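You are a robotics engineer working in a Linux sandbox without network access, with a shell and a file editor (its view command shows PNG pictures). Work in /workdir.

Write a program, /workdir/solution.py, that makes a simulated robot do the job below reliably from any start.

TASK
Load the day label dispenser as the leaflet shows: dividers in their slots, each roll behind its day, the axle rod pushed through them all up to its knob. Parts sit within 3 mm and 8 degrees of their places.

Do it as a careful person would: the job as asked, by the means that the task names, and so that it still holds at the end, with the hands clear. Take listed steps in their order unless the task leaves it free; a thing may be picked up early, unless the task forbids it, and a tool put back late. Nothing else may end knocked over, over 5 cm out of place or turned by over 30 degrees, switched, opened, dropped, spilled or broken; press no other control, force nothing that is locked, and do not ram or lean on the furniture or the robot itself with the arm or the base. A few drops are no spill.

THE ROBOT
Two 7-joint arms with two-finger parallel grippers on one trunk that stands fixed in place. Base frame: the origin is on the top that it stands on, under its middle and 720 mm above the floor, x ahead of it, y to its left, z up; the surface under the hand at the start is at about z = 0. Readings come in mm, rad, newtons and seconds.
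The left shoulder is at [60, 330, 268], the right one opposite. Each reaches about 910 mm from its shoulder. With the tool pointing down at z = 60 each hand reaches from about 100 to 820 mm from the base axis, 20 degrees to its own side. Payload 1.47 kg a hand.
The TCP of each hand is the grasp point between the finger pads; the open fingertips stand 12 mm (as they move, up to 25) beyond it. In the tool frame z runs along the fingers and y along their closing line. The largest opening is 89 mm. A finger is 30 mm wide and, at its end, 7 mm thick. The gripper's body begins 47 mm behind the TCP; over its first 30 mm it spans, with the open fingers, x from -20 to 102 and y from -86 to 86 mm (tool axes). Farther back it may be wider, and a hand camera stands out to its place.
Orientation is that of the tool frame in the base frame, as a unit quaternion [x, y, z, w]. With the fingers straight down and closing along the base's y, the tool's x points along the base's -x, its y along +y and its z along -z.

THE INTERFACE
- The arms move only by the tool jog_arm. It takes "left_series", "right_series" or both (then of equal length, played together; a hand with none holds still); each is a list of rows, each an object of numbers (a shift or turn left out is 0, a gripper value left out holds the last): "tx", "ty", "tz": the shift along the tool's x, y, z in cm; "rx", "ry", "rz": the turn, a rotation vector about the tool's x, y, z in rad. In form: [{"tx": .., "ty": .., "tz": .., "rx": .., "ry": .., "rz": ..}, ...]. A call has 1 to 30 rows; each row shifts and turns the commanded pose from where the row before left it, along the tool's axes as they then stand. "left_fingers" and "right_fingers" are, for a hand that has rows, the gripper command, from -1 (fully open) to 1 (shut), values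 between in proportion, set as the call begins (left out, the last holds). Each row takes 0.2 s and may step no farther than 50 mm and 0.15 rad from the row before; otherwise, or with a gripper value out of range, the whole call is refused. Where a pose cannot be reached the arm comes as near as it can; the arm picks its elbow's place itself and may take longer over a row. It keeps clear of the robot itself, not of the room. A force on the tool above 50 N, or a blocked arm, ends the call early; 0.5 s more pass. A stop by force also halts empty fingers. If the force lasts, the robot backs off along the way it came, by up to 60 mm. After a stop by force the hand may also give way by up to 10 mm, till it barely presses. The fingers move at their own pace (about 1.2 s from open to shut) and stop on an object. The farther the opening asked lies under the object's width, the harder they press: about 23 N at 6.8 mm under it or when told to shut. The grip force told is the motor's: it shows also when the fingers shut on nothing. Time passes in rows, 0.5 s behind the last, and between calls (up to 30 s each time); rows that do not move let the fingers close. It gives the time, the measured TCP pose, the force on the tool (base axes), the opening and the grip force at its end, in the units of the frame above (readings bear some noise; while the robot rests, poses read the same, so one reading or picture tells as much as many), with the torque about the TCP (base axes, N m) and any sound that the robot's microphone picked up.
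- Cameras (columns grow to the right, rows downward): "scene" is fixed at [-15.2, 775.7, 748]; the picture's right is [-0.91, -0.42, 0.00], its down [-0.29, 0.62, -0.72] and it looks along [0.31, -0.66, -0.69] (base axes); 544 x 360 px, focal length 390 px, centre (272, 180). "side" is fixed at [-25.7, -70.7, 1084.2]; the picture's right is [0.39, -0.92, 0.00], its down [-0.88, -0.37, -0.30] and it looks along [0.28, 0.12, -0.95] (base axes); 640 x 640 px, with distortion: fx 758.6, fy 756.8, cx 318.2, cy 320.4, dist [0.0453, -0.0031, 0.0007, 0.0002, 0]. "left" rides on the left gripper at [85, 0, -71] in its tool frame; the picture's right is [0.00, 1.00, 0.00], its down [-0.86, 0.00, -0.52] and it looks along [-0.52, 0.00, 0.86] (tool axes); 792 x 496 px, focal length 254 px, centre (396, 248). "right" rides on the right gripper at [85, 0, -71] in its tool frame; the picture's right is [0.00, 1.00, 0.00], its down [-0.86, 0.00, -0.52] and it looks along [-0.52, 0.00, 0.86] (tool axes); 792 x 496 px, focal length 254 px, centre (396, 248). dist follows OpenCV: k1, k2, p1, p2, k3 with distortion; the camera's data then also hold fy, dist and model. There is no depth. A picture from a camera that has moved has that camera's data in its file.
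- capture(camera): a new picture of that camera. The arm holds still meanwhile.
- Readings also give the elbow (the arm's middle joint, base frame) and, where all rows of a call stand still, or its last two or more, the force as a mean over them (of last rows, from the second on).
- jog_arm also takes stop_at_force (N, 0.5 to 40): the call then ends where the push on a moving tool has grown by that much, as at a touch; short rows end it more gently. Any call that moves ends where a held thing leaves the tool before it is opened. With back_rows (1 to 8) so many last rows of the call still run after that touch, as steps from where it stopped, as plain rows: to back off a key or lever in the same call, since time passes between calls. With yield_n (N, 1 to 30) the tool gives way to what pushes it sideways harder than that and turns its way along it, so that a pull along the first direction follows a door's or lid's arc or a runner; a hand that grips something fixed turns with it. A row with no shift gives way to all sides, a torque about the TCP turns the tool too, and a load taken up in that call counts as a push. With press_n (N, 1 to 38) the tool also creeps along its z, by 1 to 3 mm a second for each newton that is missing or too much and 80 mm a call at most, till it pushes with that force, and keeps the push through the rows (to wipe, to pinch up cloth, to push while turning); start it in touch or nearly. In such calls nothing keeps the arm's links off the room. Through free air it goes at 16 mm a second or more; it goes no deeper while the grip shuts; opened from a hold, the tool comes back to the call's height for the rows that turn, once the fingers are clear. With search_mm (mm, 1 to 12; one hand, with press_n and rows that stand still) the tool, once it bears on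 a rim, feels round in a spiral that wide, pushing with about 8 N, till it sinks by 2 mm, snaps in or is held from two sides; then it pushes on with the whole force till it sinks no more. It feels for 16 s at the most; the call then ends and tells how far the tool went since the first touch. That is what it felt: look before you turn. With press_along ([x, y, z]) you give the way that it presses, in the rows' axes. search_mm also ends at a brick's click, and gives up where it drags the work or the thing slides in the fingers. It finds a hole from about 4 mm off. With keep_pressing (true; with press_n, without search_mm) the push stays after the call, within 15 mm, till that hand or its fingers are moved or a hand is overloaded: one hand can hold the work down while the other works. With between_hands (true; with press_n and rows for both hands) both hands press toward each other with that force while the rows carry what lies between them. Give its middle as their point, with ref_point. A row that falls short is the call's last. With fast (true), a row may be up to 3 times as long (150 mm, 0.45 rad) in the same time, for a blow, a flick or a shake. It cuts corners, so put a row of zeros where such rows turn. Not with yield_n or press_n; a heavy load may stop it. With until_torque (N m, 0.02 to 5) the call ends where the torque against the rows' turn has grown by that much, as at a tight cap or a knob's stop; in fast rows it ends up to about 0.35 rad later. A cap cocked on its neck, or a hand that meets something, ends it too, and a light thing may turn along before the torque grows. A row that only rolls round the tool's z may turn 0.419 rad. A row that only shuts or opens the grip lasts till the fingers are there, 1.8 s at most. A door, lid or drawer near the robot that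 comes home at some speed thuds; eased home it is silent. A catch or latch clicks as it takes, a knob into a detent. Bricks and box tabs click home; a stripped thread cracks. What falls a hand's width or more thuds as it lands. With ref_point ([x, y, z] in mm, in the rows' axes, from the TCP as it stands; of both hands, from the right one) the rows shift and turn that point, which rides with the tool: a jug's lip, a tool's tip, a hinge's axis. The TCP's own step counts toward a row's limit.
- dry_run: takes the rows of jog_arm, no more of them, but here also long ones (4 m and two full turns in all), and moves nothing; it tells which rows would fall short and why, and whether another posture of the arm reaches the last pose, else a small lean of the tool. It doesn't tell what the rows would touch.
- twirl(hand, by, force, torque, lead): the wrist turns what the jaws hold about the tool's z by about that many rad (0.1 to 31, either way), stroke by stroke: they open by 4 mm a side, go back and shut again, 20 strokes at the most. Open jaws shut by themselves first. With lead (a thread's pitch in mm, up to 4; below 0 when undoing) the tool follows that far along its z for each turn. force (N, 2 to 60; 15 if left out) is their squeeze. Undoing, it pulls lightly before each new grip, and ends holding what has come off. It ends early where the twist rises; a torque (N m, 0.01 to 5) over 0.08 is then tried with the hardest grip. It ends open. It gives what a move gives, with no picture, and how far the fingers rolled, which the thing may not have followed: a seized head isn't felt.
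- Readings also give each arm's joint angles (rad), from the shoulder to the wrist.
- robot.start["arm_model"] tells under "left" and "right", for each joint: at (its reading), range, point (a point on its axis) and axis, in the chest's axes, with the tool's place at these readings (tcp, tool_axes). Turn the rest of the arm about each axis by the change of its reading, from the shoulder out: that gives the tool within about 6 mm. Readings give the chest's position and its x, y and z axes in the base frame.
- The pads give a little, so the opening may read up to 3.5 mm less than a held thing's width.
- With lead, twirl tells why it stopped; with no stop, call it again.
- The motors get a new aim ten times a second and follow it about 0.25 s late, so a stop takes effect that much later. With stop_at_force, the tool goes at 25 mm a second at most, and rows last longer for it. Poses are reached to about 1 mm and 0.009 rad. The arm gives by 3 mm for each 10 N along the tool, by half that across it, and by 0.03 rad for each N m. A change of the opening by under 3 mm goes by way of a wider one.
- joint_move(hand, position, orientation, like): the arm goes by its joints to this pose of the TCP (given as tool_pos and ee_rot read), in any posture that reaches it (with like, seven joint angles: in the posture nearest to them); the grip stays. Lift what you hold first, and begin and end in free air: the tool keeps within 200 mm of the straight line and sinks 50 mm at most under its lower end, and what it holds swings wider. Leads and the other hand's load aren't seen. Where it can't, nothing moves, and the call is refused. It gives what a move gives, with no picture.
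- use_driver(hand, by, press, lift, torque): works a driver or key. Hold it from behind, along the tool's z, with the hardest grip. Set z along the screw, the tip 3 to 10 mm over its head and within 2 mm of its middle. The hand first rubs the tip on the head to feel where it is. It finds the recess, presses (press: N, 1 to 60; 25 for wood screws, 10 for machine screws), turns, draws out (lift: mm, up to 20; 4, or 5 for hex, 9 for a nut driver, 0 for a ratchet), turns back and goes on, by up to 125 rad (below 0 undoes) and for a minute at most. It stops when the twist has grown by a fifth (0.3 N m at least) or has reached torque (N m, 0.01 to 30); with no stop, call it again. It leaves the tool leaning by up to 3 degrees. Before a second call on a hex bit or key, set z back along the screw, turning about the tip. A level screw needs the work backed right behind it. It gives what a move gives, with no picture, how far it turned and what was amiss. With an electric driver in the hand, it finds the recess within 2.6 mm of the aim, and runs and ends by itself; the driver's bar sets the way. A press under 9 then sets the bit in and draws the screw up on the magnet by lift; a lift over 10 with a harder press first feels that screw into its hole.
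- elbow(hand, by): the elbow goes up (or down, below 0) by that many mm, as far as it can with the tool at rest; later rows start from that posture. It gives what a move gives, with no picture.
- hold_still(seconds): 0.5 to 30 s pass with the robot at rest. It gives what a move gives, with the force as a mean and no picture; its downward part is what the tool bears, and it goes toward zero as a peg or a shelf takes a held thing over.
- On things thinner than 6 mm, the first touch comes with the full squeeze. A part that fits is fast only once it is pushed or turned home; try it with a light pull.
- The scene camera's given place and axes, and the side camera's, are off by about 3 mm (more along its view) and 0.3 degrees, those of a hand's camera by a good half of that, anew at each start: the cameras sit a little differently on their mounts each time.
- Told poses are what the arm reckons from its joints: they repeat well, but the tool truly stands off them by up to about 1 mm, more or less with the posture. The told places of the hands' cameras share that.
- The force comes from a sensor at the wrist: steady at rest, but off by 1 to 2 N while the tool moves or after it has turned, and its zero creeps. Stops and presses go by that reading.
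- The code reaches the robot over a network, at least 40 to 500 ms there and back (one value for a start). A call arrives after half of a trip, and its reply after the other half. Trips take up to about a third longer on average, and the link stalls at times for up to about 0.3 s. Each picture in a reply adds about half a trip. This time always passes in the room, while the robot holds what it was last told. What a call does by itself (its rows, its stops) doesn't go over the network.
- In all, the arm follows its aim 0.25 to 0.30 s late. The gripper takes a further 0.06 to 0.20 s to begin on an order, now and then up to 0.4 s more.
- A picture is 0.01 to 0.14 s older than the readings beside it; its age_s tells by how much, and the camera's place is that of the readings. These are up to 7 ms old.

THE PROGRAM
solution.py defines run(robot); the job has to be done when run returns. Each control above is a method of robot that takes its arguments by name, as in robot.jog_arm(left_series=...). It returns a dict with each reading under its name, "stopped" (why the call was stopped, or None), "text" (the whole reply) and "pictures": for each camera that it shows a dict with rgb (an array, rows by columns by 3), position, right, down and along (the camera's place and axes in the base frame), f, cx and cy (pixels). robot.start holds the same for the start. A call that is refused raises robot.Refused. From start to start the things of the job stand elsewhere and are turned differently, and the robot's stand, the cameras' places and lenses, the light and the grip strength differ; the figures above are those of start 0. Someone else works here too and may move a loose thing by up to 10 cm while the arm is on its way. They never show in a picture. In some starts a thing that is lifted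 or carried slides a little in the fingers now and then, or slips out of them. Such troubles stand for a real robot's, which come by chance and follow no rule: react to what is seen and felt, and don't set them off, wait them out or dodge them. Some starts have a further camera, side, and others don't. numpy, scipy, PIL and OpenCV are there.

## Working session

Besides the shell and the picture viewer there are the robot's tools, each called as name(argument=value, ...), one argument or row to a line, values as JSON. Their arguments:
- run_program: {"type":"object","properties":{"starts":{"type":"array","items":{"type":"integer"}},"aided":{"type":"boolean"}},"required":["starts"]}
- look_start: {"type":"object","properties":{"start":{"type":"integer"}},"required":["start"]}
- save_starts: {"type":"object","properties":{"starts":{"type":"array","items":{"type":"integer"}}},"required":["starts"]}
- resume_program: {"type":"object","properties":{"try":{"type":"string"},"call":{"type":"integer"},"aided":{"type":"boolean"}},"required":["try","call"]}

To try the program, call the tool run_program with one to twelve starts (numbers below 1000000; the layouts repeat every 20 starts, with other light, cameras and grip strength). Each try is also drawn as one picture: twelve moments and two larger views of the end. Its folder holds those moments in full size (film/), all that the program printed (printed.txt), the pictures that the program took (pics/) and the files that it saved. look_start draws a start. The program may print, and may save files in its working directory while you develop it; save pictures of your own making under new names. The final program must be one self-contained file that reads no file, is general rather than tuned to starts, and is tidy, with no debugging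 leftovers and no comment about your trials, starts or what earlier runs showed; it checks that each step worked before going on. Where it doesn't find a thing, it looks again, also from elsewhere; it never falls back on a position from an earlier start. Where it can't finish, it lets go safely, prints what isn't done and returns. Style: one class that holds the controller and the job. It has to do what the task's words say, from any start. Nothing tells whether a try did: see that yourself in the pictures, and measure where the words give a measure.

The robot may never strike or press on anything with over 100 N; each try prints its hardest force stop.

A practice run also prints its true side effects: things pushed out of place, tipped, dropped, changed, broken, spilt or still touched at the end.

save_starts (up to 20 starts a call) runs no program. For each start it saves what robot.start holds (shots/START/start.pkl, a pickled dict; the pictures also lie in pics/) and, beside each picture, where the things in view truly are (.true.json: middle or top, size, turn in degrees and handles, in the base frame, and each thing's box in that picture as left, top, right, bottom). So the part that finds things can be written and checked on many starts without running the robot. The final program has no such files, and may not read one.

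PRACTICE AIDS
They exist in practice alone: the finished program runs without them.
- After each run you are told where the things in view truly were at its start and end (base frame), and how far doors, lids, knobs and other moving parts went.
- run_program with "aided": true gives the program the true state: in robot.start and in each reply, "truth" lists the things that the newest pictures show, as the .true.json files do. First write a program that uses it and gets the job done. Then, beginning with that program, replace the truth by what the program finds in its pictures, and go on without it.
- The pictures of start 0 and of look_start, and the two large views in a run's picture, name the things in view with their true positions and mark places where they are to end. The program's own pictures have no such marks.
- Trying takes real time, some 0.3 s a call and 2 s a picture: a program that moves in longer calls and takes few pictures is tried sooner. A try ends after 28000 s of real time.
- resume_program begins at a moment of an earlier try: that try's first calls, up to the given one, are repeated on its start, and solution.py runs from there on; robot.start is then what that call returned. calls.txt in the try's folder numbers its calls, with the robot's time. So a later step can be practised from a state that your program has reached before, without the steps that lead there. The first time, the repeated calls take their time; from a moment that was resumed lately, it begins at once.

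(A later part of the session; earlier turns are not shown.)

```bash
cd /workdir; cat src/3vis.py src/9dev.py
```

```text
    # Seeing

    def view_of(self, hand, picture, opening):
        """A picture with its told camera pose and the pixels that the own fingers leave free."""
        told = shift(*picture["position"])
        told[:3, :3] = np.column_stack([picture["right"], picture["down"], picture["along"]])
        image = cv2.GaussianBlur(np.asarray(picture["rgb"], np.float32), (0, 0), 0.6)
        view = SimpleNamespace(hand=hand, told=told, image=image, f=picture["f"], maps={},
                               centre=np.array([picture["cx"], picture["cy"]]) - 0.5)
        free = np.zeros(image.shape[:2], np.uint8)
        free[6:445, 6:-6] = 1
        camera = shift(85, 0, -71) @ spin(Y, -31.2) @ spin(Z, 90)
        for side in (-1, 1):
            inner, tip = side * (opening / 2 - 2), finger_reach(opening)
            for part in (block(-17, 17, inner, inner + side * 17, tip - 45, tip + 4),
                         np.vstack([block(-20, 20, inner, inner + side * 30, tip - 45, tip - 35),
                                    block(-20, 20, inner, inner + side * 50, -50, -47)])):
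                seen = at(inverse(camera), part)
                pixels = view.centre + view.f * seen[:, :2] / seen[:, 2:]
                cv2.fillConvexPoly(free, cv2.convexHull(pixels.astype(np.int32)), 0)
        view.free = free > 0
        sample = image[view.free][::37]
        view.white = np.median(sample[sample.min(1) >= np.percentile(sample.min(1), 60)], axis=0)
        return view

    def camera(self, view):
        return view.told @ self.mount[view.hand]

    def project(self, view, pose, points):
        seen = at(inverse(self.camera(view)) @ pose, points)
        return view.centre + view.f * seen[:, :2] / np.maximum(seen[:, 2:], 1.0)

    def unhidden(self, view, pose, points, things):
        """Which points lie behind none of the things, given as (shape, pose)."""
        clear = np.ones(len(points), bool)
        for form, place in things:
            eye = at(inverse(place), self.camera(view)[:3, 3])
            rays = at(inverse(place) @ pose, points) - eye
            for planes in form.planes:
                outside, rate = planes[:, :3] @ eye + planes[:, 3] + 0.35, rays @ planes[:, :3].T + 1e-9
                enter = np.where(rate < 0, -outside / rate, 0).max(1)
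                leave = np.where(rate > 0, -outside / rate, 1).min(1)
                clear &= np.maximum(enter, 0) >= np.minimum(leave, 1)
        return clear

    def in_sight(self, view, pose, points, things):
        column, row = np.clip(self.project(view, pose, points), 0, np.array(view.free.shape[::-1]) - 1).astype(int).T
        return view.free[row, column] & self.unhidden(view, pose, points, things)

    def outline(self, view, form, pose):
        """The edges of a shape together with the contours of its cylinders."""
        eye = at(inverse(pose), self.camera(view)[:3, 3])
        edges = [form.edges]
        for x0, x1, radius, count in form.barrels:
            spread = np.arccos(min(1.0, radius / np.hypot(eye[1], eye[2])))
            for angle in np.arctan2(eye[2], eye[1]) + np.array([-spread, spread]):
                y, z = radius * np.cos(angle), radius * np.sin(angle)
                edges.append(line((x0, y, z), (x1, y, z), count))
        return np.vstack(edges)

    def match(self, view, pose, edges, reach):
        """For each edge point the normal, and the offset along it to the best edge in the picture (px)."""
        pixels = self.project(view, pose, edges[:, :3])
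        along = self.project(view, pose, edges[:, :3] + 0.1 * edges[:, 3:6]) - pixels
        along /= np.linalg.norm(along, axis=1, keepdims=True) + 1e-9
        normal = along[:, ::-1] * (-1, 1)
        darker = np.sign(((self.project(view, pose, edges[:, :3] + 0.1 * edges[:, 6:9]) - pixels) * normal).sum(1))
        steps = np.arange(-reach - 2.5, reach + 2.51, 0.5)
        strips = []
        for aside in (-1.2, 0, 1.2):
            grid = (pixels[:, None] + steps[:, None] * normal[:, None] + aside * along[:, None]).astype(np.float32)
            strips.append(cv2.remap(view.image, grid[..., 0], grid[..., 1], cv2.INTER_LINEAR))
        profile = sum(strips) / 3
        change, pale = profile[:, 5:-3] - profile[:, 3:-5], profile.min(2)
        ridge = pale[:, 4:-4] - (pale[:, :-8] + pale[:, 8:]) / 2
        strength = np.where(edges[:, 9:] > 0, np.maximum(ridge, 0), np.linalg.norm(change, axis=2))
        crossing = np.linalg.norm(strips[2] - strips[0], axis=2)[:, 5:-5] / 2.4
        before, middle, after = strength[:, :-2], strength[:, 1:-1], strength[:, 2:]
        peak = (middle >= before) & (middle > after) & (middle > 8 + 12 * edges[:, 9:]) & (crossing < 0.45 * middle)
        peak &= change[:, 1:-1].sum(2) * darker[:, None] <= 0
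        merit = peak * np.sqrt(middle) * np.exp(-0.7 * (steps[5:-5] / reach) ** 2)
        best = np.arange(len(edges)), merit.argmax(1)
        bend = np.minimum(before[best] - 2 * middle[best] + after[best], -1e-6)
        offset = steps[5:-5][best[1]] + np.clip(0.25 * (before[best] - after[best]) / bend, -0.25, 0.25)
        return normal, offset, peak[best]

    def fit(self, views, form, pose, slack, others=(), reach=5.0, calibrate=False):
        """Moves a shape until its edges lie on those of the pictures.

        slack is how far it is expected to be off, along and about its own axes. With
        calibrate the camera's mount is corrected too. The result holds the pose, the
        number of edge points in sight and the share of them that was found.
        """
        spread = np.r_[slack[:3], np.radians(slack[3:]), np.repeat((2.5, 0.004), 3) * calibrate] + 1e-6
        moved, hand = np.zeros(12), views[0].hand
        for turn, span in enumerate(np.maximum(reach * np.array([1, 1, 0.7, 0.5, 0.4, 0.3, 0, 0]), 1.5)):
            if turn in (0, 4):
                outlines = [self.outline(view, form, pose) for view in views]
                outlines = [edges[self.in_sight(view, pose, edges[:, :3], [(form, pose), *others])]
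                            for view, edges in zip(views, outlines)]
            rows, offsets = [np.zeros((0, 12))], [np.zeros(0)]
            for view, edges in zip(views, outlines):
                if len(edges):
                    normal, offset, found = self.match(view, pose, edges, span)
                    relative, points, normal = inverse(self.camera(view)) @ pose, edges[found, :3], normal[found]
                    seen = at(relative, points)
                    pull = np.column_stack([normal, -(normal * seen[:, :2]).sum(1) / seen[:, 2]]) * view.f / seen[:, 2:]
                    own = pull @ relative[:3, :3]
                    rows.append(np.hstack([own, np.cross(points, own), -pull, -np.cross(seen, pull)]))
                    offsets.append(offset[found])
            rows, offsets, step = np.vstack(rows) * spread, np.concatenate(offsets), np.zeros(12)
            for _ in range(3):
                weighted = rows.T / (1 + ((offsets - rows @ step) / (0.3 * span)) ** 2)
                step = np.linalg.solve(weighted @ rows + np.eye(12), weighted @ offsets - moved)
            moved += step
            pose = pose @ nudge((step * spread)[:6])
            if calibrate:
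                self.mount[hand] = self.mount[hand] @ nudge((step * spread)[6:])
        count = sum(map(len, outlines))
        hits = int((abs(offsets - rows @ step) < 0.7).sum())
        return SimpleNamespace(pose=pose, count=count, hits=hits, share=hits / max(count, 25))

    def edge_maps(self, view, radius):
        """For eight directions, how surely an edge of that direction lies within the radius (px)."""
        if radius not in view.maps:
            dx, dy = (cv2.Sobel(view.image, -1, k, 1 - k, scale=1 / 8) for k in (1, 0))
            a, b = (dx * dx - dy * dy).sum(2), 2 * (dx * dy).sum(2)
            strength = np.clip((np.hypot(a, b) ** 0.5 - 5) / 12, 0, 1) * view.free
            direction = np.degrees(np.arctan2(b, a)) / 2 + 90
            disc = cv2.getStructuringElement(cv2.MORPH_ELLIPSE, (2 * radius + 1,) * 2)
            maps = []
            for k in range(8):
                chosen = cv2.blur(strength * (abs(wrap(direction - 22.5 * k, 180)) < 17), (3, 3))
                maps.append(cv2.blur(cv2.dilate(np.minimum(2 * chosen, 1), disc), (radius, radius)))
            maps = np.array(maps, np.float32)
            view.maps[radius] = (maps - 0.6 * maps.mean(0)) * view.free
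        return view.maps[radius]

    def scan(self, view, form, rest, region, yaws, step, count, paints=(), plane=np.eye(4), others=()):
        """The likeliest poses, with scores, of a shape that rests as given, over a region (x0, x1, y0, y1) and yaws.

        paints are pairs of points on the shape and a map that is high where they fit.
        The search runs in the x-y plane of the frame plane.
        """
        camera = inverse(plane) @ self.camera(view)
        xs, ys = np.arange(region[0], region[1] + 1, step), np.arange(region[2], region[3] + 1, step)
        cells = np.stack([*np.meshgrid(xs, ys, indexing="ij"), np.zeros((len(xs), len(ys)))], -1).reshape(-1, 3)
        maps = self.edge_maps(view, int(np.clip(round(0.7 * step * view.f / abs(camera[2, 3] - rest[2, 3])), 2, 7)))
        bases = at(inverse(camera), cells).astype(np.float32).T[:, :, None]
        middle = plane @ shift(*cells.mean(0))

        def spread_out(pose, points, most):
            typical = middle @ pose
            points = points[self.unhidden(view, typical, points[:, :3], [(form, typical), *others])]
            points = points[np.linspace(0, len(points) - 1, min(len(points), most)).astype(int)]
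            x, y, z = bases + (at(pose, points[:, :3]) @ camera[:3, :3]).astype(np.float32).T[:, None]
            x, y = x / np.maximum(z, 1), y / np.maximum(z, 1)
            column = np.clip(view.f * x + float(view.centre[0] + 0.5), 0, maps.shape[2] - 1).astype(np.int32)
            row = np.clip(view.f * y + float(view.centre[1] + 0.5), 0, maps.shape[1] - 1).astype(np.int32)
            return points, x, y, row, column

        scores = []
        for yaw in yaws:
            pose = spin(Z, yaw) @ rest
            edges, x, y, row, column = spread_out(pose, self.outline(view, form, middle @ pose), 130)
            tx, ty, tz = (edges[:, 3:6] @ pose[:3, :3].T @ camera[:3, :3]).astype(np.float32).T
            direction = (np.arctan2(ty - y * tz, tx - x * tz) * (8 / np.pi) + 8.5).astype(np.int32) & 7
            score = maps[direction, row, column].mean(1)
            for points, paint in paints:
                score += paint[spread_out(pose, points, 60)[3:]].mean(1)
            scores.append(score.reshape(len(xs), len(ys)))
        scores, places = np.array(scores), []
        for _ in range(count):
            k, i, j = np.unravel_index(scores.argmax(), scores.shape)
            places.append(SimpleNamespace(pose=plane @ shift(xs[i], ys[j]) @ spin(Z, yaws[k]) @ rest, score=scores[k, i, j]))
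            scores[max(k - 3, 0):k + 4, max(i - 2, 0):i + 3, max(j - 2, 0):j + 3] = -9
        return places

    def colours(self, view, pose, points, things):
        """The colours at those points that are in sight."""
        column, row = np.round(self.project(view, pose, points[self.in_sight(view, pose, points, things)])).astype(int).T
        return view.image[row, column]

    def colour_gap(self, view, colours, day):
        """How far colours of this picture are from a day's colour, whatever its cast and brightness."""
        return np.linalg.norm(tint(colours * (225 / view.white)) - tint(DAY_COLOURS[day]), axis=-1)

import json, sys, traceback
def M(T): return np.round([*T[:3,3],*np.degrees(Rotation.from_matrix(T[:3,:3]).as_rotvec())],1).tolist()
def rnd(a):
    if isinstance(a,(float,np.floating)): return round(float(a),2)
    if isinstance(a,np.integer): return int(a)
    if isinstance(a,np.ndarray): return np.round(a,1).tolist()
    if isinstance(a,(list,tuple)): return [rnd(x) for x in a]
    return a[:90] if isinstance(a,str) else a
def pack(o):
    if isinstance(o,np.ndarray): return {'A':o.tolist()}
    if isinstance(o,np.generic): return o.item()
    if isinstance(o,SimpleNamespace): return {'N':{k:([n for n in('DIVIDER','ROLL','ROD','DISPENSER') if globals()[n] is v][0] if k=='form' else pack(v)) for k,v in vars(o).items()}}
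    if isinstance(o,dict): return {'D':[[pack(k),pack(v)] for k,v in o.items()]}
    if isinstance(o,(list,tuple)): return [pack(x) for x in o]
    return o
def unpack(o):
    if isinstance(o,list): return [unpack(x) for x in o]
    if isinstance(o,dict):
        if 'A' in o: return np.array(o['A'])
        if 'N' in o: return SimpleNamespace(**{k:(globals()[v] if k=='form' else unpack(v)) for k,v in o['N'].items()})
        return {unpack(k):unpack(v) for k,v in o['D']}
    return o
class Dev(DispenserLoader):
    def __init__(s,robot):
        s.log=[]; s.notes=[]; DispenserLoader.__init__(s,robot)
    def note(s,*a): s.notes.append(f"{len(s.log)} "+' '.join(str(rnd(x)) for x in a))
    def true_error(s,name,pose):
        T=[t for t in s.state.get('truth',[]) if name in t['name'] and 'rack' not in t['name'] and 'leaflet' not in t['name']]
        if not T: return None
        t=min(T,key=lambda t:np.linalg.norm(np.subtract(t['centre'],pose[:3,3])))
        return np.round(at(inverse(pose),t['centre']),1).tolist(),t['tilt']
    def trouble(s,e):
        s.note('TROUBLE',str(e)); print(len(s.log),e)
        if 'slipped' in str(e):
            s.call('hold_still',seconds=2); s.call('capture',camera='scene')
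    def call(s,name,**a):
        r={}
        class Spy:
            def __getattr__(_,k):
                f=getattr(robot,k)
                if k!=name: return f
                def g(**kw):
                    r.update(f(**kw)); return r
                return g
        robot=s.robot; s.robot=Spy()
        try: return DispenserLoader.call(s,name,**a)
        finally:
            s.robot=robot; f=sys._getframe(1); tag=[]
            while f and f.f_code.co_name not in('work','attempt'): tag.append(f'{f.f_code.co_name}:{f.f_lineno}'); f=f.f_back
            if r: s.log.append(dict(n=len(s.log)+1,tag=' '.join(tag[::-1]),name=name,camera=a.get('camera'),t=s.state['t'],stopped=r.get('stopped'),
              extra={k:v for k,v in r.items() if not any(w in k for w in('left','right','chest','truth','pictures','text','stopped')) and k!='t'},
              truth=[(t['name'],t['centre'],t['yaw'],t['tilt']) for t in r.get('truth',[])],
              own={k:pack(v) for k,v in vars(s).items() if k not in('robot','state','log','notes','aim')},
              **{k:s.state[k] for k in s.state if k.startswith(('left_','right_'))}))
def dev_run(j,work):
    try: work(j); print('DONE')
    except Setback as e: print('SETBACK',e)
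    except Exception: print(traceback.format_exc()[-500:])
    finally: json.dump(j.log,open('log.json','w')); open('notes.txt','w').write('\n'.join(j.notes)+'\n')
def run(robot): dev_run(Dev(robot),Dev.work)
```

```bash
cd /workdir; cat src/4find.py
```

```text
    # Finding the things

    def look(self, hand):
        picture = self.call("capture", camera=hand)["pictures"][hand]
        return self.view_of(hand, picture, self.opening(hand))

    def look_from(self, hand, point, heading=0.0):
        self.travel(hand, self.reachable(hand, [tool(point, heading, lean) for lean in range(-15, 35, 10)]))
        return self.look(hand)

    def look_at(self, hand, x, y, distance):
        """A picture, as straight from above as the arm allows, with this place on the table clear of the fingers."""
        stand = shift(0.31 * distance - 85, 0, 71 - 0.95 * distance)
        self.travel(hand, self.reachable(hand, [tool((x, y, 20), 0, lean) @ stand for lean in range(-15, 35, 10)]))
        if self.opening(hand) < OPEN - 5:
            self.grip(hand, OPEN)
        return self.look(hand)

    def slot(self, index):
        return self.dispenser @ shift((index - 2.5) * PITCH, 0, AXLE)

    def bay(self, day):
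        return self.dispenser @ shift((day - 3) * PITCH, 0, AXLE)

    def axle(self, out):
        """The pose of the rod with its knob that far from the wall."""
        return self.dispenser @ shift(WALL + out, 0, AXLE)

    def seat(self, place):
        return self.rack @ shift((place - 2.5) * 40, 0, 35)

    def contents(self, dispenser):
        """What has been loaded so far, as (shape, pose), for this pose of the dispenser."""
        change = dispenser @ inverse(self.dispenser) if self.dividers else None
        return ([(DIVIDER, change @ self.slot(index)) for index in self.dividers]
                + [(ROLL, change @ self.bay(day)) for day in self.rolls])

    def around(self, pose):
        """The dispenser with all that it holds except the part at this pose."""
        return [(DISPENSER, self.dispenser)] + [thing for thing in self.contents(self.dispenser) if gap(thing[1], pose) > 8]

    def in_hands(self):
        return [(load.form, self.carried(hand)) for hand, load in self.held.items()]

    def label_match(self, view, pose):
        """Above zero where the day labels show their colours, below zero where they should and do not."""
        patch = np.array([(x, y, 20) for x in np.linspace(-14, 14, 12) for y in np.linspace(-47.5, -40, 5)])
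        score = 0.0
        for day in (0, 1, 2, 4, 5):
            colours = self.colours(view, pose, patch + (day - 3) * PITCH * X, [(DISPENSER, pose), *self.contents(pose)])
            if len(colours) >= 8:
                colour = np.median(colours[colours.min(1) <= np.percentile(colours.min(1), 60)], axis=0)
                expected = DAY_COLOURS[day] - DAY_COLOURS[day].mean()
                score += np.clip((colour - colour.mean()) @ expected / (expected @ expected) * 6 - 1, -1, 1) / 5
        return score

    def spot_dispenser(self, view, region):
        """Searches a picture for the dispenser with what it holds. Gives its pose, or None."""
        form, fits = assembly([(DISPENSER, np.eye(4)), *self.contents(np.eye(4))]), []
        for guess in self.scan(view, form, np.eye(4), region, np.arange(0, 360 if self.dividers else 180, 3.0), 5, 12):
            for pose in (guess.pose, guess.pose @ spin(Z, 180)):
                fit = self.fit([view], DISPENSER, pose, (4, 4, 3, 0, 0, 3), self.contents(pose))
                fit.merit = fit.share + 0.2 * self.label_match(view, fit.pose)
                if fit.count > 120:
                    fits.append(fit)
        best = max(fits, key=lambda fit: fit.merit, default=None)
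        self.note("spot", best and (best.share, best.merit, best.count, self.true_error("dispenser", best.pose)))
        return shift(z=-best.pose[2, 3]) @ best.pose if best and best.share > 0.45 else None

    def find_dispenser(self, hand):
        """Looks for the dispenser all over the work area, from several places if need be."""
        for x, y in ((270, 90), (190, 60), (300, -30), (300, 210)):
            pose = self.spot_dispenser(self.look_at(hand, x, y, 300), (100, 430, -120, 300))
            if pose is not None:
                self.dispenser = pose
                return
        raise Setback("the dispenser was not found")

    def follow_dispenser(self, view):
        """Refines the dispenser's pose. False if it is not where it was."""
        level = shift(z=-self.dispenser[2, 3]) @ self.dispenser
        fits = [self.fit([view], DISPENSER, pose, (3, 3, 0.7, 0, 0, 2), self.contents(pose) + self.in_hands())
                for pose in (level, level @ shift(PITCH), level @ shift(-PITCH))]
        self.note("follow", view.hand, [fit.share for fit in fits], fits[0].count, M(inverse(self.dispenser) @ fits[0].pose))
        if fits[0].share < 0.42 or fits[0].share < max(fit.share for fit in fits) - 0.03:
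            return False
        self.dispenser = fits[0].pose
        return True

    def watch(self, hand):
        """A picture that must show the dispenser where it was."""
        view = self.look(hand)
        if not self.follow_dispenser(view):
            raise Setback("the dispenser is not where it was")
        return view

    def calibrate(self, hand):
        """Corrects the mount of a hand's camera from three views of the dispenser."""
        if self.dispenser is None:
            self.find_dispenser(hand)
        for _ in range(3):
            x, y = self.dispenser[:2, 3]
            views = [self.look_from(hand, (x, y, z), heading) for heading, z in ((-60, 150), (0, 200), (60, 150))]
            fits = [self.fit([view], DISPENSER, self.dispenser, (4, 4, 3, 0, 0, 2), reach=7) for view in views]
            if min(fit.share for fit in fits) > 0.45:
                pose = shift(z=-fits[1].pose[2, 3]) @ fits[1].pose
                if sum(self.label_match(view, pose) - self.label_match(view, pose @ spin(Z, 180)) for view in views) < 0:
                    pose = pose @ spin(Z, 180)
                fit = self.fit(views, DISPENSER, pose, (4, 4, 0, 0, 0, 3), reach=7, calibrate=True)
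                if fit.share > 0.5:
                    self.dispenser = fit.pose
                    return
                self.mount[hand] = np.eye(4)
            self.find_dispenser(hand)
        raise Setback("the dispenser was not seen clearly")

    def see_divider(self, view, pose, others, leans):
        """The best fit of a divider that stands in a slot at this pose, upright or leaning."""
        fits = [self.fit([view], DIVIDER, pose @ shift(z=-27) @ spin(Y, lean) @ shift(z=27), (0.6, 0.7, 0.8, 0, 1, 0.4),
                         others, reach=3) for lean in leans]
        best = max(fits, key=lambda fit: fit.share)
        best.offset = at(inverse(pose), best.pose[:3, 3])
        best.top = at(inverse(pose) @ best.pose, 32 * Z)[0]
        return best

    def see_loaded_divider(self, view, index):
        fit = self.see_divider(view, self.slot(index), self.around(self.slot(index)), (0, -2, 2, -4, 4, -6, 6, -8, 8))
        self.note("divider", view.hand, index, fit.share, fit.offset, fit.top, self.true_error("divider", self.slot(index) @ shift(z=2.5)))
        return fit

    def find_rack(self):
        """Finds the rack and the places in it that hold a divider."""
        for point in ((290, -210, 230), (300, -330, 250), (300, -90, 250), (200, -160, 270)):
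            view = self.look_from("right", point)
            guesses = self.scan(view, RACK, np.eye(4), (90, 430, -460, 30), np.arange(-180, 0, 3.0), 6, 8)
            best = max((self.fit([view], RACK, guess.pose, (4, 4, 1, 0, 0, 3)) for guess in guesses), key=lambda fit: fit.hits)
            if best.share > 0.45 and best.count > 80:
                self.rack = best.pose
                shares = [self.see_divider(view, self.seat(place), [(RACK, self.rack)], (-2, 0, 2)).share for place in range(6)]
                self.stock = sorted(np.argsort(shares)[len(self.dividers):])
                self.note("find rack", best.share, best.count, shares, self.stock)
                return view
        raise Setback("the divider rack was not found")

    def spot_roll(self, view, day, rest, region, yaws, step, count=1):
        """The likeliest places of a day's roll, by its edges, its colour and its white borders."""
        if ("paint", day) not in view.maps:
            lines = cv2.morphologyEx(view.image.min(2), cv2.MORPH_TOPHAT, np.ones((7, 7)))
            lines = cv2.blur(cv2.dilate(np.clip(lines / 40 - 0.4, 0, 1), np.ones((2, 2))), (3, 3)) * view.free
            paint = cv2.blur(np.exp(-(self.colour_gap(view, view.image, day) / 0.3) ** 2), (3, 3)) * view.free
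            view.maps["paint", day] = [(ROLL_BAND, 1.3 * paint), (ROLL_SURROUND, -0.4 * paint),
                                       (ROLL.edges[ROLL.edges[:, 9] > 0], 0.6 * lines)]
        return self.scan(view, ROLL, rest, region, yaws, step, count, view.maps["paint", day])

    def refine_roll(self, views, day, pose, margin, others=()):
        """Looks for a day's roll close to where it is thought to stand."""
        x, y, z = pose[:3, 3]
        region, yaws = (x - margin, x + margin, y - margin, y + margin), yaw_of(pose) + np.arange(-12, 13, 3.0)
        place = max((self.spot_roll(view, day, shift(z=z), region, yaws, 1.5)[0] for view in views), key=lambda place: place.score)
        best = max((self.fit(views, ROLL, place.pose @ shift(0, y), (1.5, 2, 0.1, 0, 0, 3), others, reach=3)
                    for y in np.arange(-6, 7, 2.0)), key=lambda fit: fit.share)
        best.merit = place.score + best.share if self.day_of(views, best.pose, others) == day else 0.0
        return best

    def day_of(self, views, pose, others=()):
        """The day whose colour a roll at this pose shows most."""
        votes = np.zeros(7)
        for view in views:
            colours = self.colours(view, pose, ROLL_BAND, [(ROLL, pose), *others])
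            votes += [np.exp(-(self.colour_gap(view, colours, day) / 0.2) ** 2).sum() for day in range(7)]
        return int(votes.argmax())

    def in_dispenser(self, pose):
        x, y, _ = at(inverse(self.dispenser), pose[:3, 3])
        return abs(x) < WALL + 5 and abs(y) < 50

    def spot_rolls(self, view, days):
        """Possible rolls in the cradle as (merit, day, pose). Dark ones and earlier mistakes count less."""
        found = []
        for day in days:
            for place in self.spot_roll(view, day, shift(z=35), (100, 470, 120, 680), np.arange(-180, 0, 10.0), 4, 4):
                if place.score > 0.8 and not self.in_dispenser(place.pose):
                    fit = self.refine_roll([view], day, place.pose, 4.5)
                    mistakes = sum(other == day and gap(pose, fit.pose) < 12 for other, pose in self.mistaken)
                    if fit.merit > 1.6:
                        found.append((fit.merit - 0.3 * (day in (3, 6)) - 0.4 * mistakes, day, fit.pose))
        return found

    def find_rolls(self):
        """Finds the rolls that wait in the cradle and tells their days by colour."""
        days, found = [day for day in range(7) if day not in self.rolls], []
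        for x, y in ((275, 390), (275, 490), (275, 290)):
            found += self.spot_rolls(self.look_at("left", x, y, 250), days)
            self.waiting, merits = {}, []
            for merit, day, pose in sorted(found, key=lambda entry: -entry[0]):
                if day not in self.waiting and all(gap(pose, other) > 42 for other in self.waiting.values()):
                    self.waiting[day] = pose
                    merits.append(merit)
            self.note("rolls", [(day, merit, self.true_error(DAYS[day].lower(), pose)) for merit, (day, pose) in zip(merits, self.waiting.items())])
            if len(merits) == len(days) and min(merits) > 1.7:
                return
```

```bash
cd /workdir; cat src/5job.py | head -330
```

```text
    # Preparing

    def survey(self):
        for hand, side in (("right", -1), ("left", 1)):
            x, y, z = self.aim[hand][:3, 3]
            raised = shift(z=max(0, 350 - z)) @ self.aim[hand]
            self.glide(hand, raised, shift(min(x, 330) - x, side * max(side * y, 200) - y) @ raised)
        self.calibrate("right")
        self.find_rack()
        self.calibrate("left")
        self.find_rolls()

    def square_up(self):
        """Sets the dispenser down between cradle and rack, with its Sunday end toward the rod."""
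        hand = self.free_hand("right")
        rack_edge = at(self.rack, [(-150, -55, 0), (-150, 135, 0)])[:, 1].max()
        cradle_edge = min((pose[1, 3] - 30 for pose in self.waiting.values()), default=rack_edge + 320)
        if self.home is None:
            self.home = shift(240, (rack_edge + cradle_edge) / 2) @ spin(Z, -90)
        for _ in range(5):
            turn = wrap(yaw_of(self.home) - yaw_of(self.dispenser))
            if gap(self.home, self.dispenser) < 25 and abs(turn) < 8:
                return
            outward = np.degrees(np.arctan2(*(self.dispenser[:2, 3] - self.shoulder(hand))[::-1]))
            heading = 0 if abs(wrap(yaw_of(self.dispenser) + turn / 2 - outward)) < 90 else 180
            hold = inverse(self.dispenser) @ self.reachable(
                hand, [self.dispenser @ tool((x, 0, 41), heading) for x in (0, 35, -35, 70, -70)])
            self.travel(hand, shift(z=110) @ self.dispenser @ hold)
            self.grip(hand, OPEN)
            if self.follow_dispenser(self.look(hand)):
                self.slide_dispenser(hand, hold)
            if not self.follow_dispenser(self.look(hand)):
                self.find_dispenser(hand)
        raise Setback("the dispenser could not be turned toward the rod")

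    def slide_dispenser(self, hand, hold):
        """Takes part of the dispenser's weight and slides it to its working place."""
        start = self.dispenser @ hold
        self.glide(hand, shift(z=50) @ start)
        if not self.glide(hand, start, step=8, stop_at_force=8) and 68 < self.grip(hand, 0) < 78:
            turn = wrap(yaw_of(self.home) - yaw_of(self.dispenser))
            there = shift(*(self.home - self.dispenser)[:2, 3], 6.5) @ self.dispenser
            self.glide(hand, shift(z=6.5) @ start, there @ hold, step=10)
            self.glide(hand, there @ spin(Z, turn / 2) @ hold, there @ spin(Z, turn) @ hold, turn=0.06)
            self.lift(hand, -6.5, step=3)
            self.dispenser = self.aim[hand] @ inverse(hold)
        self.grip(hand, OPEN)
        self.lift(hand, 110)

    # The dividers

    def fetch_divider(self):
        hold = tool((0, -4, 0), 90, 20) @ shift(z=-28)
        for _ in range(3):
            place = self.stock[0]
            self.travel("right", self.seat(place) @ shift(-35, 0, 72) @ hold)
            view = self.look("right")
            rack = self.fit([view], RACK, self.rack, (3, 3, 0.7, 0, 0, 2))
            self.rack = rack.pose
            fit = self.see_divider(view, self.seat(place), [(RACK, self.rack)], (0, -2, 2))
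            self.note("rack", rack.share, rack.count, fit.share, fit.offset)
            if rack.share > 0.35 and fit.share > 0.45:
                divider = self.seat(place) @ shift(*fit.offset)
                self.glide("right", shift(z=50) @ divider @ hold, opening=20)
                if (not self.glide("right", divider @ hold, step=8, stop_at_force=8)
                        and self.take("right", "divider", DIVIDER, divider, 3.0)):
                    self.stock.remove(place)
                    self.lift("right", 20, step=10)
                    self.lift("right", 72)
                    return
                self.grip("right", 20)
            self.find_rack()
        raise Setback("no divider could be taken from the rack")

    def measure_divider(self):
        """Corrects the divider's pose in the right hand by the left camera. Gives how far its foot was off."""
        view, load = self.look("left"), self.held["right"]
        fingers = finger_shape(load.width)
        hiding = [(fingers, self.pose("right")), *self.in_hands(), *self.contents(self.dispenser)]
        seen = self.fit([view], DISPENSER, self.dispenser, (0.5, 2, 2, 0, 0, 0.1), hiding)
        hand = seen.pose @ inverse(self.dispenser) @ self.pose("right")
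        expected, others = hand @ load.pose, [(fingers, hand), (DISPENSER, seen.pose), *self.contents(seen.pose)]
        guesses = self.scan(view, DIVIDER, spin(Y, -90), (-12, 20, -14, 14), np.arange(-24, 25, 3.0), 2, 6,
                            plane=expected @ spin(Y, 90), others=others)
        fits = [self.fit([view], DIVIDER, pose, (0.3, 2, 2, 3, 0, 0), others, reach=3)
                for pose in [expected] + [guess.pose for guess in guesses]]
        best = max(fits, key=lambda fit: fit.hits * (1 - 0.5 * abs(fit.pose[:3, 1] @ expected[:3, 2])))
        change = inverse(expected) @ best.pose
        change[0, 3] = 0
        self.note("held", seen.share, M(inverse(self.dispenser) @ seen.pose)[:3], best.share, best.count, M(change))
        if best.share < 0.35:
            return 0.0
        load.pose = load.pose @ change
        return gap(change @ shift(z=-27), shift(z=-27))

    def set_divider(self, index):
        if "right" not in self.held:
            self.fetch_divider()
        self.rise("left")
        self.swing("left", self.reachable("left", [self.slot(index) @ tool((-130, y, z), 180, 22)
                                                   for y, z in ((0, 105), (25, 115), (45, 130), (60, 150))]))
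        self.grip("left", OPEN)
        self.carry("right", shift(z=80) @ self.slot(index))
        for x, y in ((0, 0), (0, 0), (0, 1), (0, -1), (1, 0), (-1, 0), (0, 2.5), (0, -2.5)):
            for _ in range(3):
                self.carry("right", shift(z=60) @ self.slot(index))
                self.watch("right")
                if self.measure_divider() < 3:
                    break
            goal = self.slot(index) @ shift(x, y)
            self.carry("right", shift(z=40) @ goal, shift(z=24) @ goal)
            self.carry("right", shift(z=-1.5) @ goal, step=2, stop_at_force=5)
            self.note("seat", (x, y), (self.carried("right") - goal)[:3, 3], self.state["right_wrist_force"])
            if (self.carried("right") - goal)[2, 3] < 3:
                self.release("right", 6.3)
                self.dividers.append(index)
                self.lift("right", 36, step=6)
                self.lift("right", 36, opening=20)
                return
            self.lift("right", 30, step=10)
        raise Setback(f"divider {index + 1} does not go into its slot")

    def check_divider(self, index):
        for aside in (-35, 35):
            self.travel("right", self.above("right", self.slot(index) @ shift(aside), 100))
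            fit = self.see_loaded_divider(self.watch("right"), index)
            if fit.share > 0.45 and fit.offset[2] < 3:
                return
        raise Setback(f"divider {index + 1} is not seen in its slot")

    def straighten(self, hand, index, bias):
        """Pinches a loaded divider by its top and leaves that top so far toward Sunday."""
        pinch = self.above(hand, self.slot(index) @ shift(bias), 53.2)
        self.glide(hand, shift(z=20) @ pinch, opening=24)
        if not self.glide(hand, pinch, step=4, stop_at_force=4):
            self.grip(hand, 0)
            self.grip(hand, 6.5)
        self.note("straighten", index, bias, self.opening(hand))
        self.lift(hand, 12, step=3)
        self.lift(hand, 35)

    # The rolls

    def open_bay(self, day):
        """Stands up the dividers of a bay that lean into it."""
        hand = self.free_hand("left")
        for bias in (0.5, 1.2, 1.9, 2.6, 3.3, None):
            self.travel(hand, self.above(hand, self.bay(day), 100))
            view = self.watch(hand)
            leaning = [(index, side) for index, side in ((day - 1, -1), (day, 1))
                       if index in self.dividers and side * self.see_loaded_divider(view, index).top < -1.6]
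            if not leaning:
                return
            if bias is None:
                raise Setback(f"the dividers keep leaning into the {DAYS[day]} bay")
            for index, side in leaning:
                self.straighten(hand, index, side * bias)

    def fetch_roll(self, day):
        for _ in range(4):
            if day in self.waiting:
                pose, views = self.waiting.pop(day), []
                for aside in (-90, 90):
                    self.travel("left", shift(z=60) @ self.above("left", pose @ shift(aside), 41))
                    self.grip("left", 42)
                    views.append(self.look("left"))
                fit = self.refine_roll(views, day, pose, 12, [(ROLL, other) for other in self.waiting.values()])
                self.note("roll", day, fit.merit, fit.share, self.true_error(DAYS[day].lower(), fit.pose))
                if fit.merit > 1.6:
                    pose = shift(*fit.pose[:3, 3]) @ spin(Z, yaw_of(fit.pose))
                    grasp = self.above("left", pose, ROLL_GRIP)
                    self.glide("left", shift(z=50) @ grasp)
                    if (not self.glide("left", grasp, step=8, stop_at_force=8)
                            and self.take("left", DAYS[day] + " roll", ROLL, grasp @ shift(z=ROLL_GRIP) @ inverse(tool((0, 0, 0), 90)), 24.8)):
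                        self.lift("left", 36, step=12)
                        self.lift("left", 65)
                        return
                    self.grip("left", 42)
                self.mistaken.append((day, pose))
            self.find_rolls()
        raise Setback(f"the {DAYS[day]} roll could not be taken from the cradle")

    def set_roll(self, day):
        self.open_bay(day)
        if "left" not in self.held:
            self.fetch_roll(day)
        self.park("right")
        drop = shift(z=58.5 - ROLL_GRIP)
        self.glide("left", shift(z=60) @ self.above("left", self.bay(day) @ drop, ROLL_GRIP))
        self.watch("left")
        goal = self.above("left", self.bay(day) @ drop, ROLL_GRIP)
        self.glide("left", shift(z=50) @ goal)
        self.glide("left", goal, step=4, stop_at_force=4)
        self.note("lowered", M(inverse(goal) @ self.pose("left"))[:3])
        if gap(goal, self.pose("left")) > 4:
            raise Setback(f"the {DAYS[day]} roll does not go into its bay")
        self.release("left", 28.5)
        self.rolls.append(day)
        self.lift("left", 45)

    def see_loaded_roll(self, view, day):
        best = max((self.fit([view], ROLL, self.bay(day) @ shift(x), (1.5, 1, 1, 0, 2, 2), self.around(self.bay(day)), reach=3)
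                    for x in (0, -2, 2, -4, 4)), key=lambda fit: fit.share)
        best.offset = at(inverse(self.bay(day)), best.pose[:3, 3])
        self.note("placed", day, best.share, M(inverse(self.bay(day)) @ best.pose), self.day_of([view], best.pose, self.around(self.bay(day))), self.true_error("label roll", self.bay(day)))
        return best

    def ease_roll(self, day, offset):
        """Eases a loaded roll to the middle of its bay by rocking it under the fingertips."""
        start = self.above("left", self.bay(day) @ shift(np.clip(offset, -3, 3)), 52)
        self.glide("left", shift(z=12) @ start, opening=0)
        self.grip("left", 0)
        self.glide("left", shift(z=-3) @ start, step=1.5, stop_at_force=2)
        touch, axes = self.aim["left"], self.dispenser[:3, :3]
        self.glide("left", *[shift(*axes @ (-offset * k / 4, 6 * (k % 2), 0)) @ touch for k in range(1, 5)], step=2, press_n=3)
        self.note("ease", day, offset)
        self.lift("left", 15, step=5)

    def check_roll(self, day):
        """Makes sure that the day's roll sits in the middle of its bay."""
        for aside in (0, 20, -20, 0, 20):
            self.travel("left", self.above("left", self.bay(day) @ shift(aside), 105))
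            self.grip("left", 30)
            view = self.watch("left")
            fit = self.see_loaded_roll(view, day)
            if fit.share > 0.35 and self.day_of([view], fit.pose, self.around(self.bay(day))) == day:
                if abs(fit.offset[0]) < 1.6:
                    return
                self.ease_roll(day, fit.offset[0])
        raise Setback(f"the {DAYS[day]} roll does not sit in its bay")

    # The rod

    def fetch_rod(self):
        hold = tool((-19, 0, 10), 180)
        view = self.find_rack()
        rod = self.fit([view], ROD, self.rack @ shift(115, 94.3, 28), (4, 2, 0.5, 0, 0.3, 1), [(RACK, self.rack)]).pose
        self.travel("right", shift(z=100) @ rod @ hold)
        self.grip("right", 60)
        fit = self.fit([self.look("right")], ROD, rod, (3, 2, 0.5, 0, 0.3, 0.5), [(RACK, self.rack)])
        self.note("rod", fit.share, M(inverse(rod) @ fit.pose), self.true_error("rod", fit.pose @ shift(-117)))
        if fit.share < 0.4:
            raise Setback("the rod is not seen in the rack")
        rod = shift(*fit.pose[:3, 3]) @ spin(Z, yaw_of(fit.pose))
        self.glide("right", shift(z=40) @ rod @ hold, opening=30)
        if self.glide("right", rod @ hold, step=8, stop_at_force=8) or not self.take("right", "rod", ROD, rod, 8.2):
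            self.grip("right", 30)
            raise Setback("the rod could not be taken from the rack")
        self.lift("right", 20, step=8)
        self.lift("right", 30)

    def measure_rod(self):
        """Corrects the rod's pose in the right hand by the left camera. Gives how far its tip was off."""
        view, expected = self.watch("left"), self.carried("right")
        fits = [self.fit([view], ROD, expected @ shift(-19) @ spin(Y, tilt) @ shift(19), (0.5, 0.2, 1, 0, 0.5, 0.1),
                         self.around(expected), reach=3) for tilt in np.arange(-9, 4, 0.75)]
        best = max(fits, key=lambda fit: fit.hits)
        self.note("held rod", best.share, best.count, M(inverse(expected) @ best.pose), self.true_error("rod", best.pose @ shift(-117)))
        self.held["right"].pose = inverse(self.pose("right")) @ best.pose
        return gap(best.pose @ shift(-ROD_LENGTH), expected @ shift(-ROD_LENGTH))

    def feed_rod(self, aside, lean):
        """Pushes the rod along the axle and gives way to side forces. Gives how far it still stands out."""
        rest, out = np.array(self.state["right_wrist_force"]), ROD_LENGTH + 15
        for _ in range(16):
            touched = self.carry("right", self.axle(max(out - 35, 38)) @ shift(0, *aside) @ lean, step=3, stop_at_force=4)
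            out = at(inverse(self.axle(0)), self.carried("right")[:3, 3])[0]
            force = (self.state["right_wrist_force"] - rest) @ self.dispenser[:3, :3]
            self.note("rod at", out, touched, force, aside, self.true_error("rod", self.axle(out) @ shift(-117)))
            if out < 42 or touched and np.linalg.norm(force[1:]) < max(1.5, 0.7 * force[0]):
                break
            aside = aside + 0.2 * force[1:]
        return out

    def insert_rod(self):
        lean, clear = spin(X, -20), ROD_LENGTH + 15
        if "right" not in self.held:
            self.fetch_rod()
        self.carry("right", shift(z=25) @ self.axle(clear) @ lean, step=20)
        self.rise("left")
        self.swing("left", self.dispenser @ tool((100, -25, 130), -90, 5))
        self.grip("left", OPEN)
        for aside in np.array([(0, 0), (0, 0), (0, 2.5), (0, -2.5), (2.5, 0), (-2.5, 0)], float):
            self.carry("right", self.axle(clear) @ lean, step=10)
            for _ in range(3):
                error = self.measure_rod()
                self.carry("right", self.axle(clear) @ shift(0, *aside) @ lean, step=10, turn=0.03)
                if error < 1.5:
                    break
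            self.swing("left", self.dispenser @ tool((-100, -25, 200), -90, 5))
            out = self.feed_rod(aside, lean)
            if out < 110:
                self.release("right", 30)
                self.lift("right", 50)
                return
            self.carry("right", self.carried("right") @ shift(clear - out), step=6)
            self.swing("left", self.dispenser @ tool((100, -25, 130), -90, 5))
        raise Setback("the rod does not go through the dispenser")

    def see_knob(self):
        """How far the black knob of the inserted rod stands from the wall."""
        self.travel("right", self.above("right", self.axle(10), 110))
        self.grip("right", OPEN)
        view = self.watch("right")
        face = np.array([(x, y, 0) for x in np.arange(0.5, 20) for y in (-8, -6, 6, 8)])
        outs = np.arange(0, 120.0)
        brightness = [np.log(self.colours(view, self.axle(out), face, []).max(1) + 20).mean() for out in outs]
        best = max((self.fit([view], KNOB, self.axle(outs[np.argmin(brightness)] + x), (2, 1.5, 1, 0, 0, 0),
                             [(DISPENSER, self.dispenser)], reach=3) for x in (0, -2, 2)), key=lambda fit: fit.hits)
        out = at(inverse(self.axle(0)), best.pose[:3, 3])[0]
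        self.note("knob", best.share, best.count, outs[np.argmin(brightness)], np.exp(min(brightness)) - 20, out, self.true_error("rod", self.axle(0) @ shift(-115)))
        if best.share < 0.25 or min(brightness) > np.log(80):
            raise Setback("the knob of the rod is not seen")
        return out

    def push_rod(self):
        """Pushes the rod home with the shut fingers behind its knob."""
        push, out = tool((35, 0, 18), 180), self.see_knob()
        for force in (4, 6, 8):
            start = self.axle(out + 12) @ push
            self.travel("right", shift(z=60) @ start)
            self.grip("right", 0)
            if not self.glide("right", start, step=8, stop_at_force=5):
                self.glide("right", self.axle(-6) @ push, step=3, stop_at_force=force)
                self.note("pushed", M(inverse(self.axle(0) @ push) @ self.pose("right"))[:3])
            self.glide("right", self.aim["right"] @ shift(-10))
            out = self.see_knob()
            if out < 2.5:
                return
```

```bash
cd /workdir; cat src/5job.py | tail -n +331
```

```text
        raise Setback(f"the knob of the rod stays {out:.0f} mm from the wall")

    # The whole job

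    def inspect(self):
        """Looks at each divider between its rolls and stands up those that lean too far."""
        for index in self.dividers:
            for bias in (0.0, 0.7, 1.4, None):
                self.travel("left", self.above("left", self.slot(index), 105))
                view = self.watch("left")
                self.see_loaded_roll(view, index)
                fit = self.see_loaded_divider(view, index)
                if abs(fit.top) < 4.6:
                    break
                if bias is None:
                    raise Setback(f"divider {index + 1} keeps leaning")
                self.straighten("left", index, -np.sign(fit.top) * bias)

    def loosen(self):
        """Frees the fingers of whatever they grip, unless it is a part that they carry."""
        for hand in self.aim:
            self.aim[hand] = self.pose(hand)
            if hand not in self.held:
                self.grip(hand, min(OPEN, self.opening(hand) + 15))

    def regain(self):
        self.loosen()
        if self.home is not None:
            self.find_dispenser(self.free_hand("right"))
            self.square_up()

    def attempt(self, step, *arguments):
        """Does a step. After a setback it finds the dispenser again, sets it right and starts the step anew."""
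        for again in range(4):
            try:
                if again:
                    self.regain()
                return step(*arguments)
            except (Setback, self.robot.Refused) as setback:
                self.trouble(setback)
                reason = setback
        raise Setback(reason)

    def work(self):
        self.attempt(self.survey)
        self.attempt(self.square_up)
        for index in range(6):
            self.attempt(self.set_divider, index)
            self.attempt(self.check_divider, index)
        for day in range(7):
            self.attempt(self.set_roll, day)
            self.attempt(self.check_roll, day)
        self.attempt(self.inspect)
        self.attempt(self.insert_rod)
        self.attempt(self.push_rod)
        self.look_at("right", *self.dispenser[:2, 3], 200)
```

```bash
cd /workdir; cat tools/lg.py; cat tools/xp.py; cat tools/off.py; cat tools/ev.py; cat tmp/x1.py; ls runs | tail -30; du -sh runs; df -h . | tail -1
```

```text
import json,sys,numpy as np
from scipy.spatial.transform import Rotation as Rot
L=json.load(open(sys.argv[1]+'/log.json')); a,b=int(sys.argv[2]),int(sys.argv[3]); h=sys.argv[4]; names=sys.argv[5:]
for r in L[a-1:b]:
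    R=Rot.from_quat(r[h+'_ee_rot']).as_matrix()
    T=[t for t in r['truth'] if any(n in t[0] for n in names)]
    T=sorted(T,key=lambda t:np.linalg.norm(np.subtract(t[1],r[h+'_tool_pos'])))[:1]
    print(r['n'],r['tag'],r['name'][:5],r['t'],r[h+'_tool_pos'],round(np.degrees(np.arctan2(R[1,0],R[0,0])),1),'F',r[h+'_wrist_force'],r[h+'_torque'],r[h+'_grip_width'],(r['stopped'] or '')[:70],r['extra'] if set(r['extra'])-{'taken'} else '',[(t[1],t[2],t[3]) for t in T])
# usage: xp.py RUN CALL body.py  -> solution.py that restores state at that call and runs work(j)
import sys,json,glob
run,n,body=sys.argv[1],int(sys.argv[2]),sys.argv[3]
r=json.load(open(run+'/log.json'))[n-1]
src=''.join(open(f).read() for f in sorted(glob.glob('/workdir/src/[1-9]*.py')))
src+='\nSAVED=%r\n'%r['own']+open(body).read()+'''
def run(robot):
    j=Dev(robot); vars(j).update({k:unpack(v) for k,v in SAVED.items()}); dev_run(j,work)
'''
open('/workdir/solution.py','w').write(src)
import sys,json,time,pickle,glob,types; sys.path.insert(0,'/workdir/tools')
exec(''.join(open(f).read() for f in sorted(glob.glob('/workdir/src/[1-9]*.py'))))
import viz
from viz import stack
def mk():
    return Dev(types.SimpleNamespace(start=pickle.load(open('/workdir/shots/0/start.pkl','rb'))))
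def lv(s,p,w=88.8):
    return s.view_of('left' if 'left' in p else 'right',viz.load(p),w)
def run_views(s,run):
    L=json.load(open(run+'/log.json')); F=sorted((f for f in glob.glob(run+'/pics/*.png') if not f.split('/')[-1].startswith('000')),key=lambda f:int(f.split('/')[-1].split('_')[0]))
    return [(r['tag'],f,r,f[:-4].split('_')[-1]) for r,f in zip([r for r in L if r['name']=='capture'],F)]
def restore(s,r,f):
    h=f[:-4].split('_')[-1]; s.state.update({k:v for k,v in r.items() if k.startswith(('left_','right_'))})
    s.state['truth']=[dict(name=t[0],centre=t[1],yaw=t[2],tilt=t[3]) for t in r['truth']]
    if 'own' in r: vars(s).update({k:unpack(v) for k,v in r['own'].items()})
    else:
        s.mount={k:np.array(m) for k,m in r['mount'].items()}; s.dispenser=None if r['dispenser'] is None else np.array(r['dispenser'])
        s.dividers=r['dividers']; s.rolls=r['rolls']
    return lv(s,f,r[h+'_grip_width'])
def ov(s,v,items,others=(),crop=None,k=2):
    im=cv2.resize(v.image[...,::-1].clip(0,255).astype(np.uint8),None,fx=k,fy=k,interpolation=cv2.INTER_CUBIC)
    for form,pose in items:
        e=s.outline(v,form,pose); e=e[s.in_sight(v,pose,e[:,:3],[(form,pose),*others])]
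        if not len(e): continue
        n,o,f=s.match(v,pose,e,1.5)
        for u,g in zip(s.project(v,pose,e[:,:3]),f&(abs(o)<.7)):
            cv2.circle(im,(int(((u[0]+.5)*k-.5)*16),int(((u[1]+.5)*k-.5)*16)),20,(255,255,0) if g else (255,0,255),-1,cv2.LINE_AA,4)
    if crop: im=im[int(crop[1]*k):int(crop[3]*k),int(crop[0]*k):int(crop[2]*k)]
    return im
def P(T): return np.round([*T[:3,3],yaw_of(T)],1).tolist()
# ev.py RUNPREFIX : final part offsets (aided), troubles, slides
import sys,json,glob,re,numpy as np
from scipy.spatial.transform import Rotation as R
for run in sorted(glob.glob('/workdir/runs/'+sys.argv[1]+'*')):
    L=json.load(open(run+'/log.json')); T=L[-1]['truth']; N=open(run+'/notes.txt').read().split('\n'); s=''
    D=[t for t in T if t[0]=='label dispenser']
    if D:
        a=np.radians(D[0][2]); rel=lambda t:np.array([[np.cos(a),np.sin(a)],[-np.sin(a),np.cos(a)]])@np.subtract(t[1][:2],D[0][1][:2])-(0,4.7)
        days='monday tuesday wednesday thursday friday saturday sunday'.split()
        ro=[rel(t)[0]-(days.index(t[0].split()[0])-3)*33.8 for t in T if 'label roll' in t[0]]
        dv=[(rel(t)[0]%33.8)-16.9 for t in T if t[0]=='divider']
        rd=[rel(t)[0] for t in T if t[0]=='axle rod']
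        s=f"rolls {np.round(ro,1).tolist()} div {np.round(dv,1).tolist()} rod {np.round(rd,1)}"
    print(run.split('/')[-1],len(L),'str',sum(' straighten' in n for n in N),'seats',sum(' seat' in n for n in N),s)
    for n in N:
        if 'TROUBLE' in n: print('    ',n)
    for h in('left','right'):
        prev=None
        for r in L:
            held=dict(r['own']['held']['D']).get(h)
            if not held or not r['truth']: prev=None; continue
            nm=held['N']['name'].lower().replace(' roll',' label'); m=R.from_quat(r[h+'_ee_rot']).as_matrix()
            c=[t for t in r['truth'] if nm in t[0]]
            if not c: continue
            t=min(c,key=lambda t:np.linalg.norm(np.subtract(t[1],r[h+'_tool_pos']))); p=m.T@np.subtract(t[1],r[h+'_tool_pos'])
            if prev is not None and np.linalg.norm(p-prev[0])>2.6: print(f"      slide {r['n']} {nm} {r['tag'].split()[-3:-1]} d={np.round(p-prev[0]).tolist()} tilt {t[3]} t={r['t']} held {r['t']-t0:.0f}s z={r[h+'_tool_pos'][2]:.0f}")
            if prev is None: t0=r['t']
            prev=(p,)
def work(j):
    h='left'
    def off():
        j.glide(h,j.above(h,j.bay(3),105)); v=j.watch(h); f=j.see_loaded_roll(v,3); return float(f.offset[0]), j.true_error('thursday',j.bay(3))
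    def drag(x0,dx,wiggle,n,force,press=None):
        start=j.above(h,j.bay(3)@shift(x0),52)
        j.glide(h,shift(z=15)@start,opening=0); j.grip(h,0)
        j.glide(h,shift(z=-3)@start,step=1.5,stop_at_force=force); f0=j.state['left_wrist_force']; z=j.pose(h)[2,3]
        a=j.aim[h]
        goals=[shift(*(j.dispenser[:3,:3]@(dx*k/n,wiggle*(k%2),0)))@a for k in range(1,n+1)]
        j.glide(h,*goals,step=2,**({'press_n':press} if press else {})); f1=j.state['left_wrist_force']; t=j.true_error('thursday',j.bay(3))
        j.lift(h,15,step=5); j.swing(h,j.above(h,j.bay(3),105))
        return round(z,1),f0,f1,t
    x,t=off(); print(round(x,1),t)
    for wiggle,n,force,press in((0,1,2,None),(0,1,2,4),(6,2,2,None),(6,2,2,4),(10,1,2,3),(4,4,2,3),(0,1,4,None),(8,2,1.5,2)):
        dx=3.0 if x<0 else -3.0
        r=drag(x-np.sign(dx)*4,dx,wiggle,n,force,press); x,t=off(); print((wiggle,n,force,press),dx,r,'->',round(x,1),t)
012_start52
012_start53
012_start54
013_start52
014_start52
015_start44
015_start50
016_start44
016_start50
017_start55
017_start56
017_start57
017_start58
017_start59
017_start60
017_start61
017_start62
017_start63
017_start64
017_start65
017_start66
018_start55
019_start47
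019_start48
019_start50
019_start54
019_start56
019_start58
019_start59
019_start65
2.1G	runs
/dev/vda        252G  3.6G   78G   5% /
```

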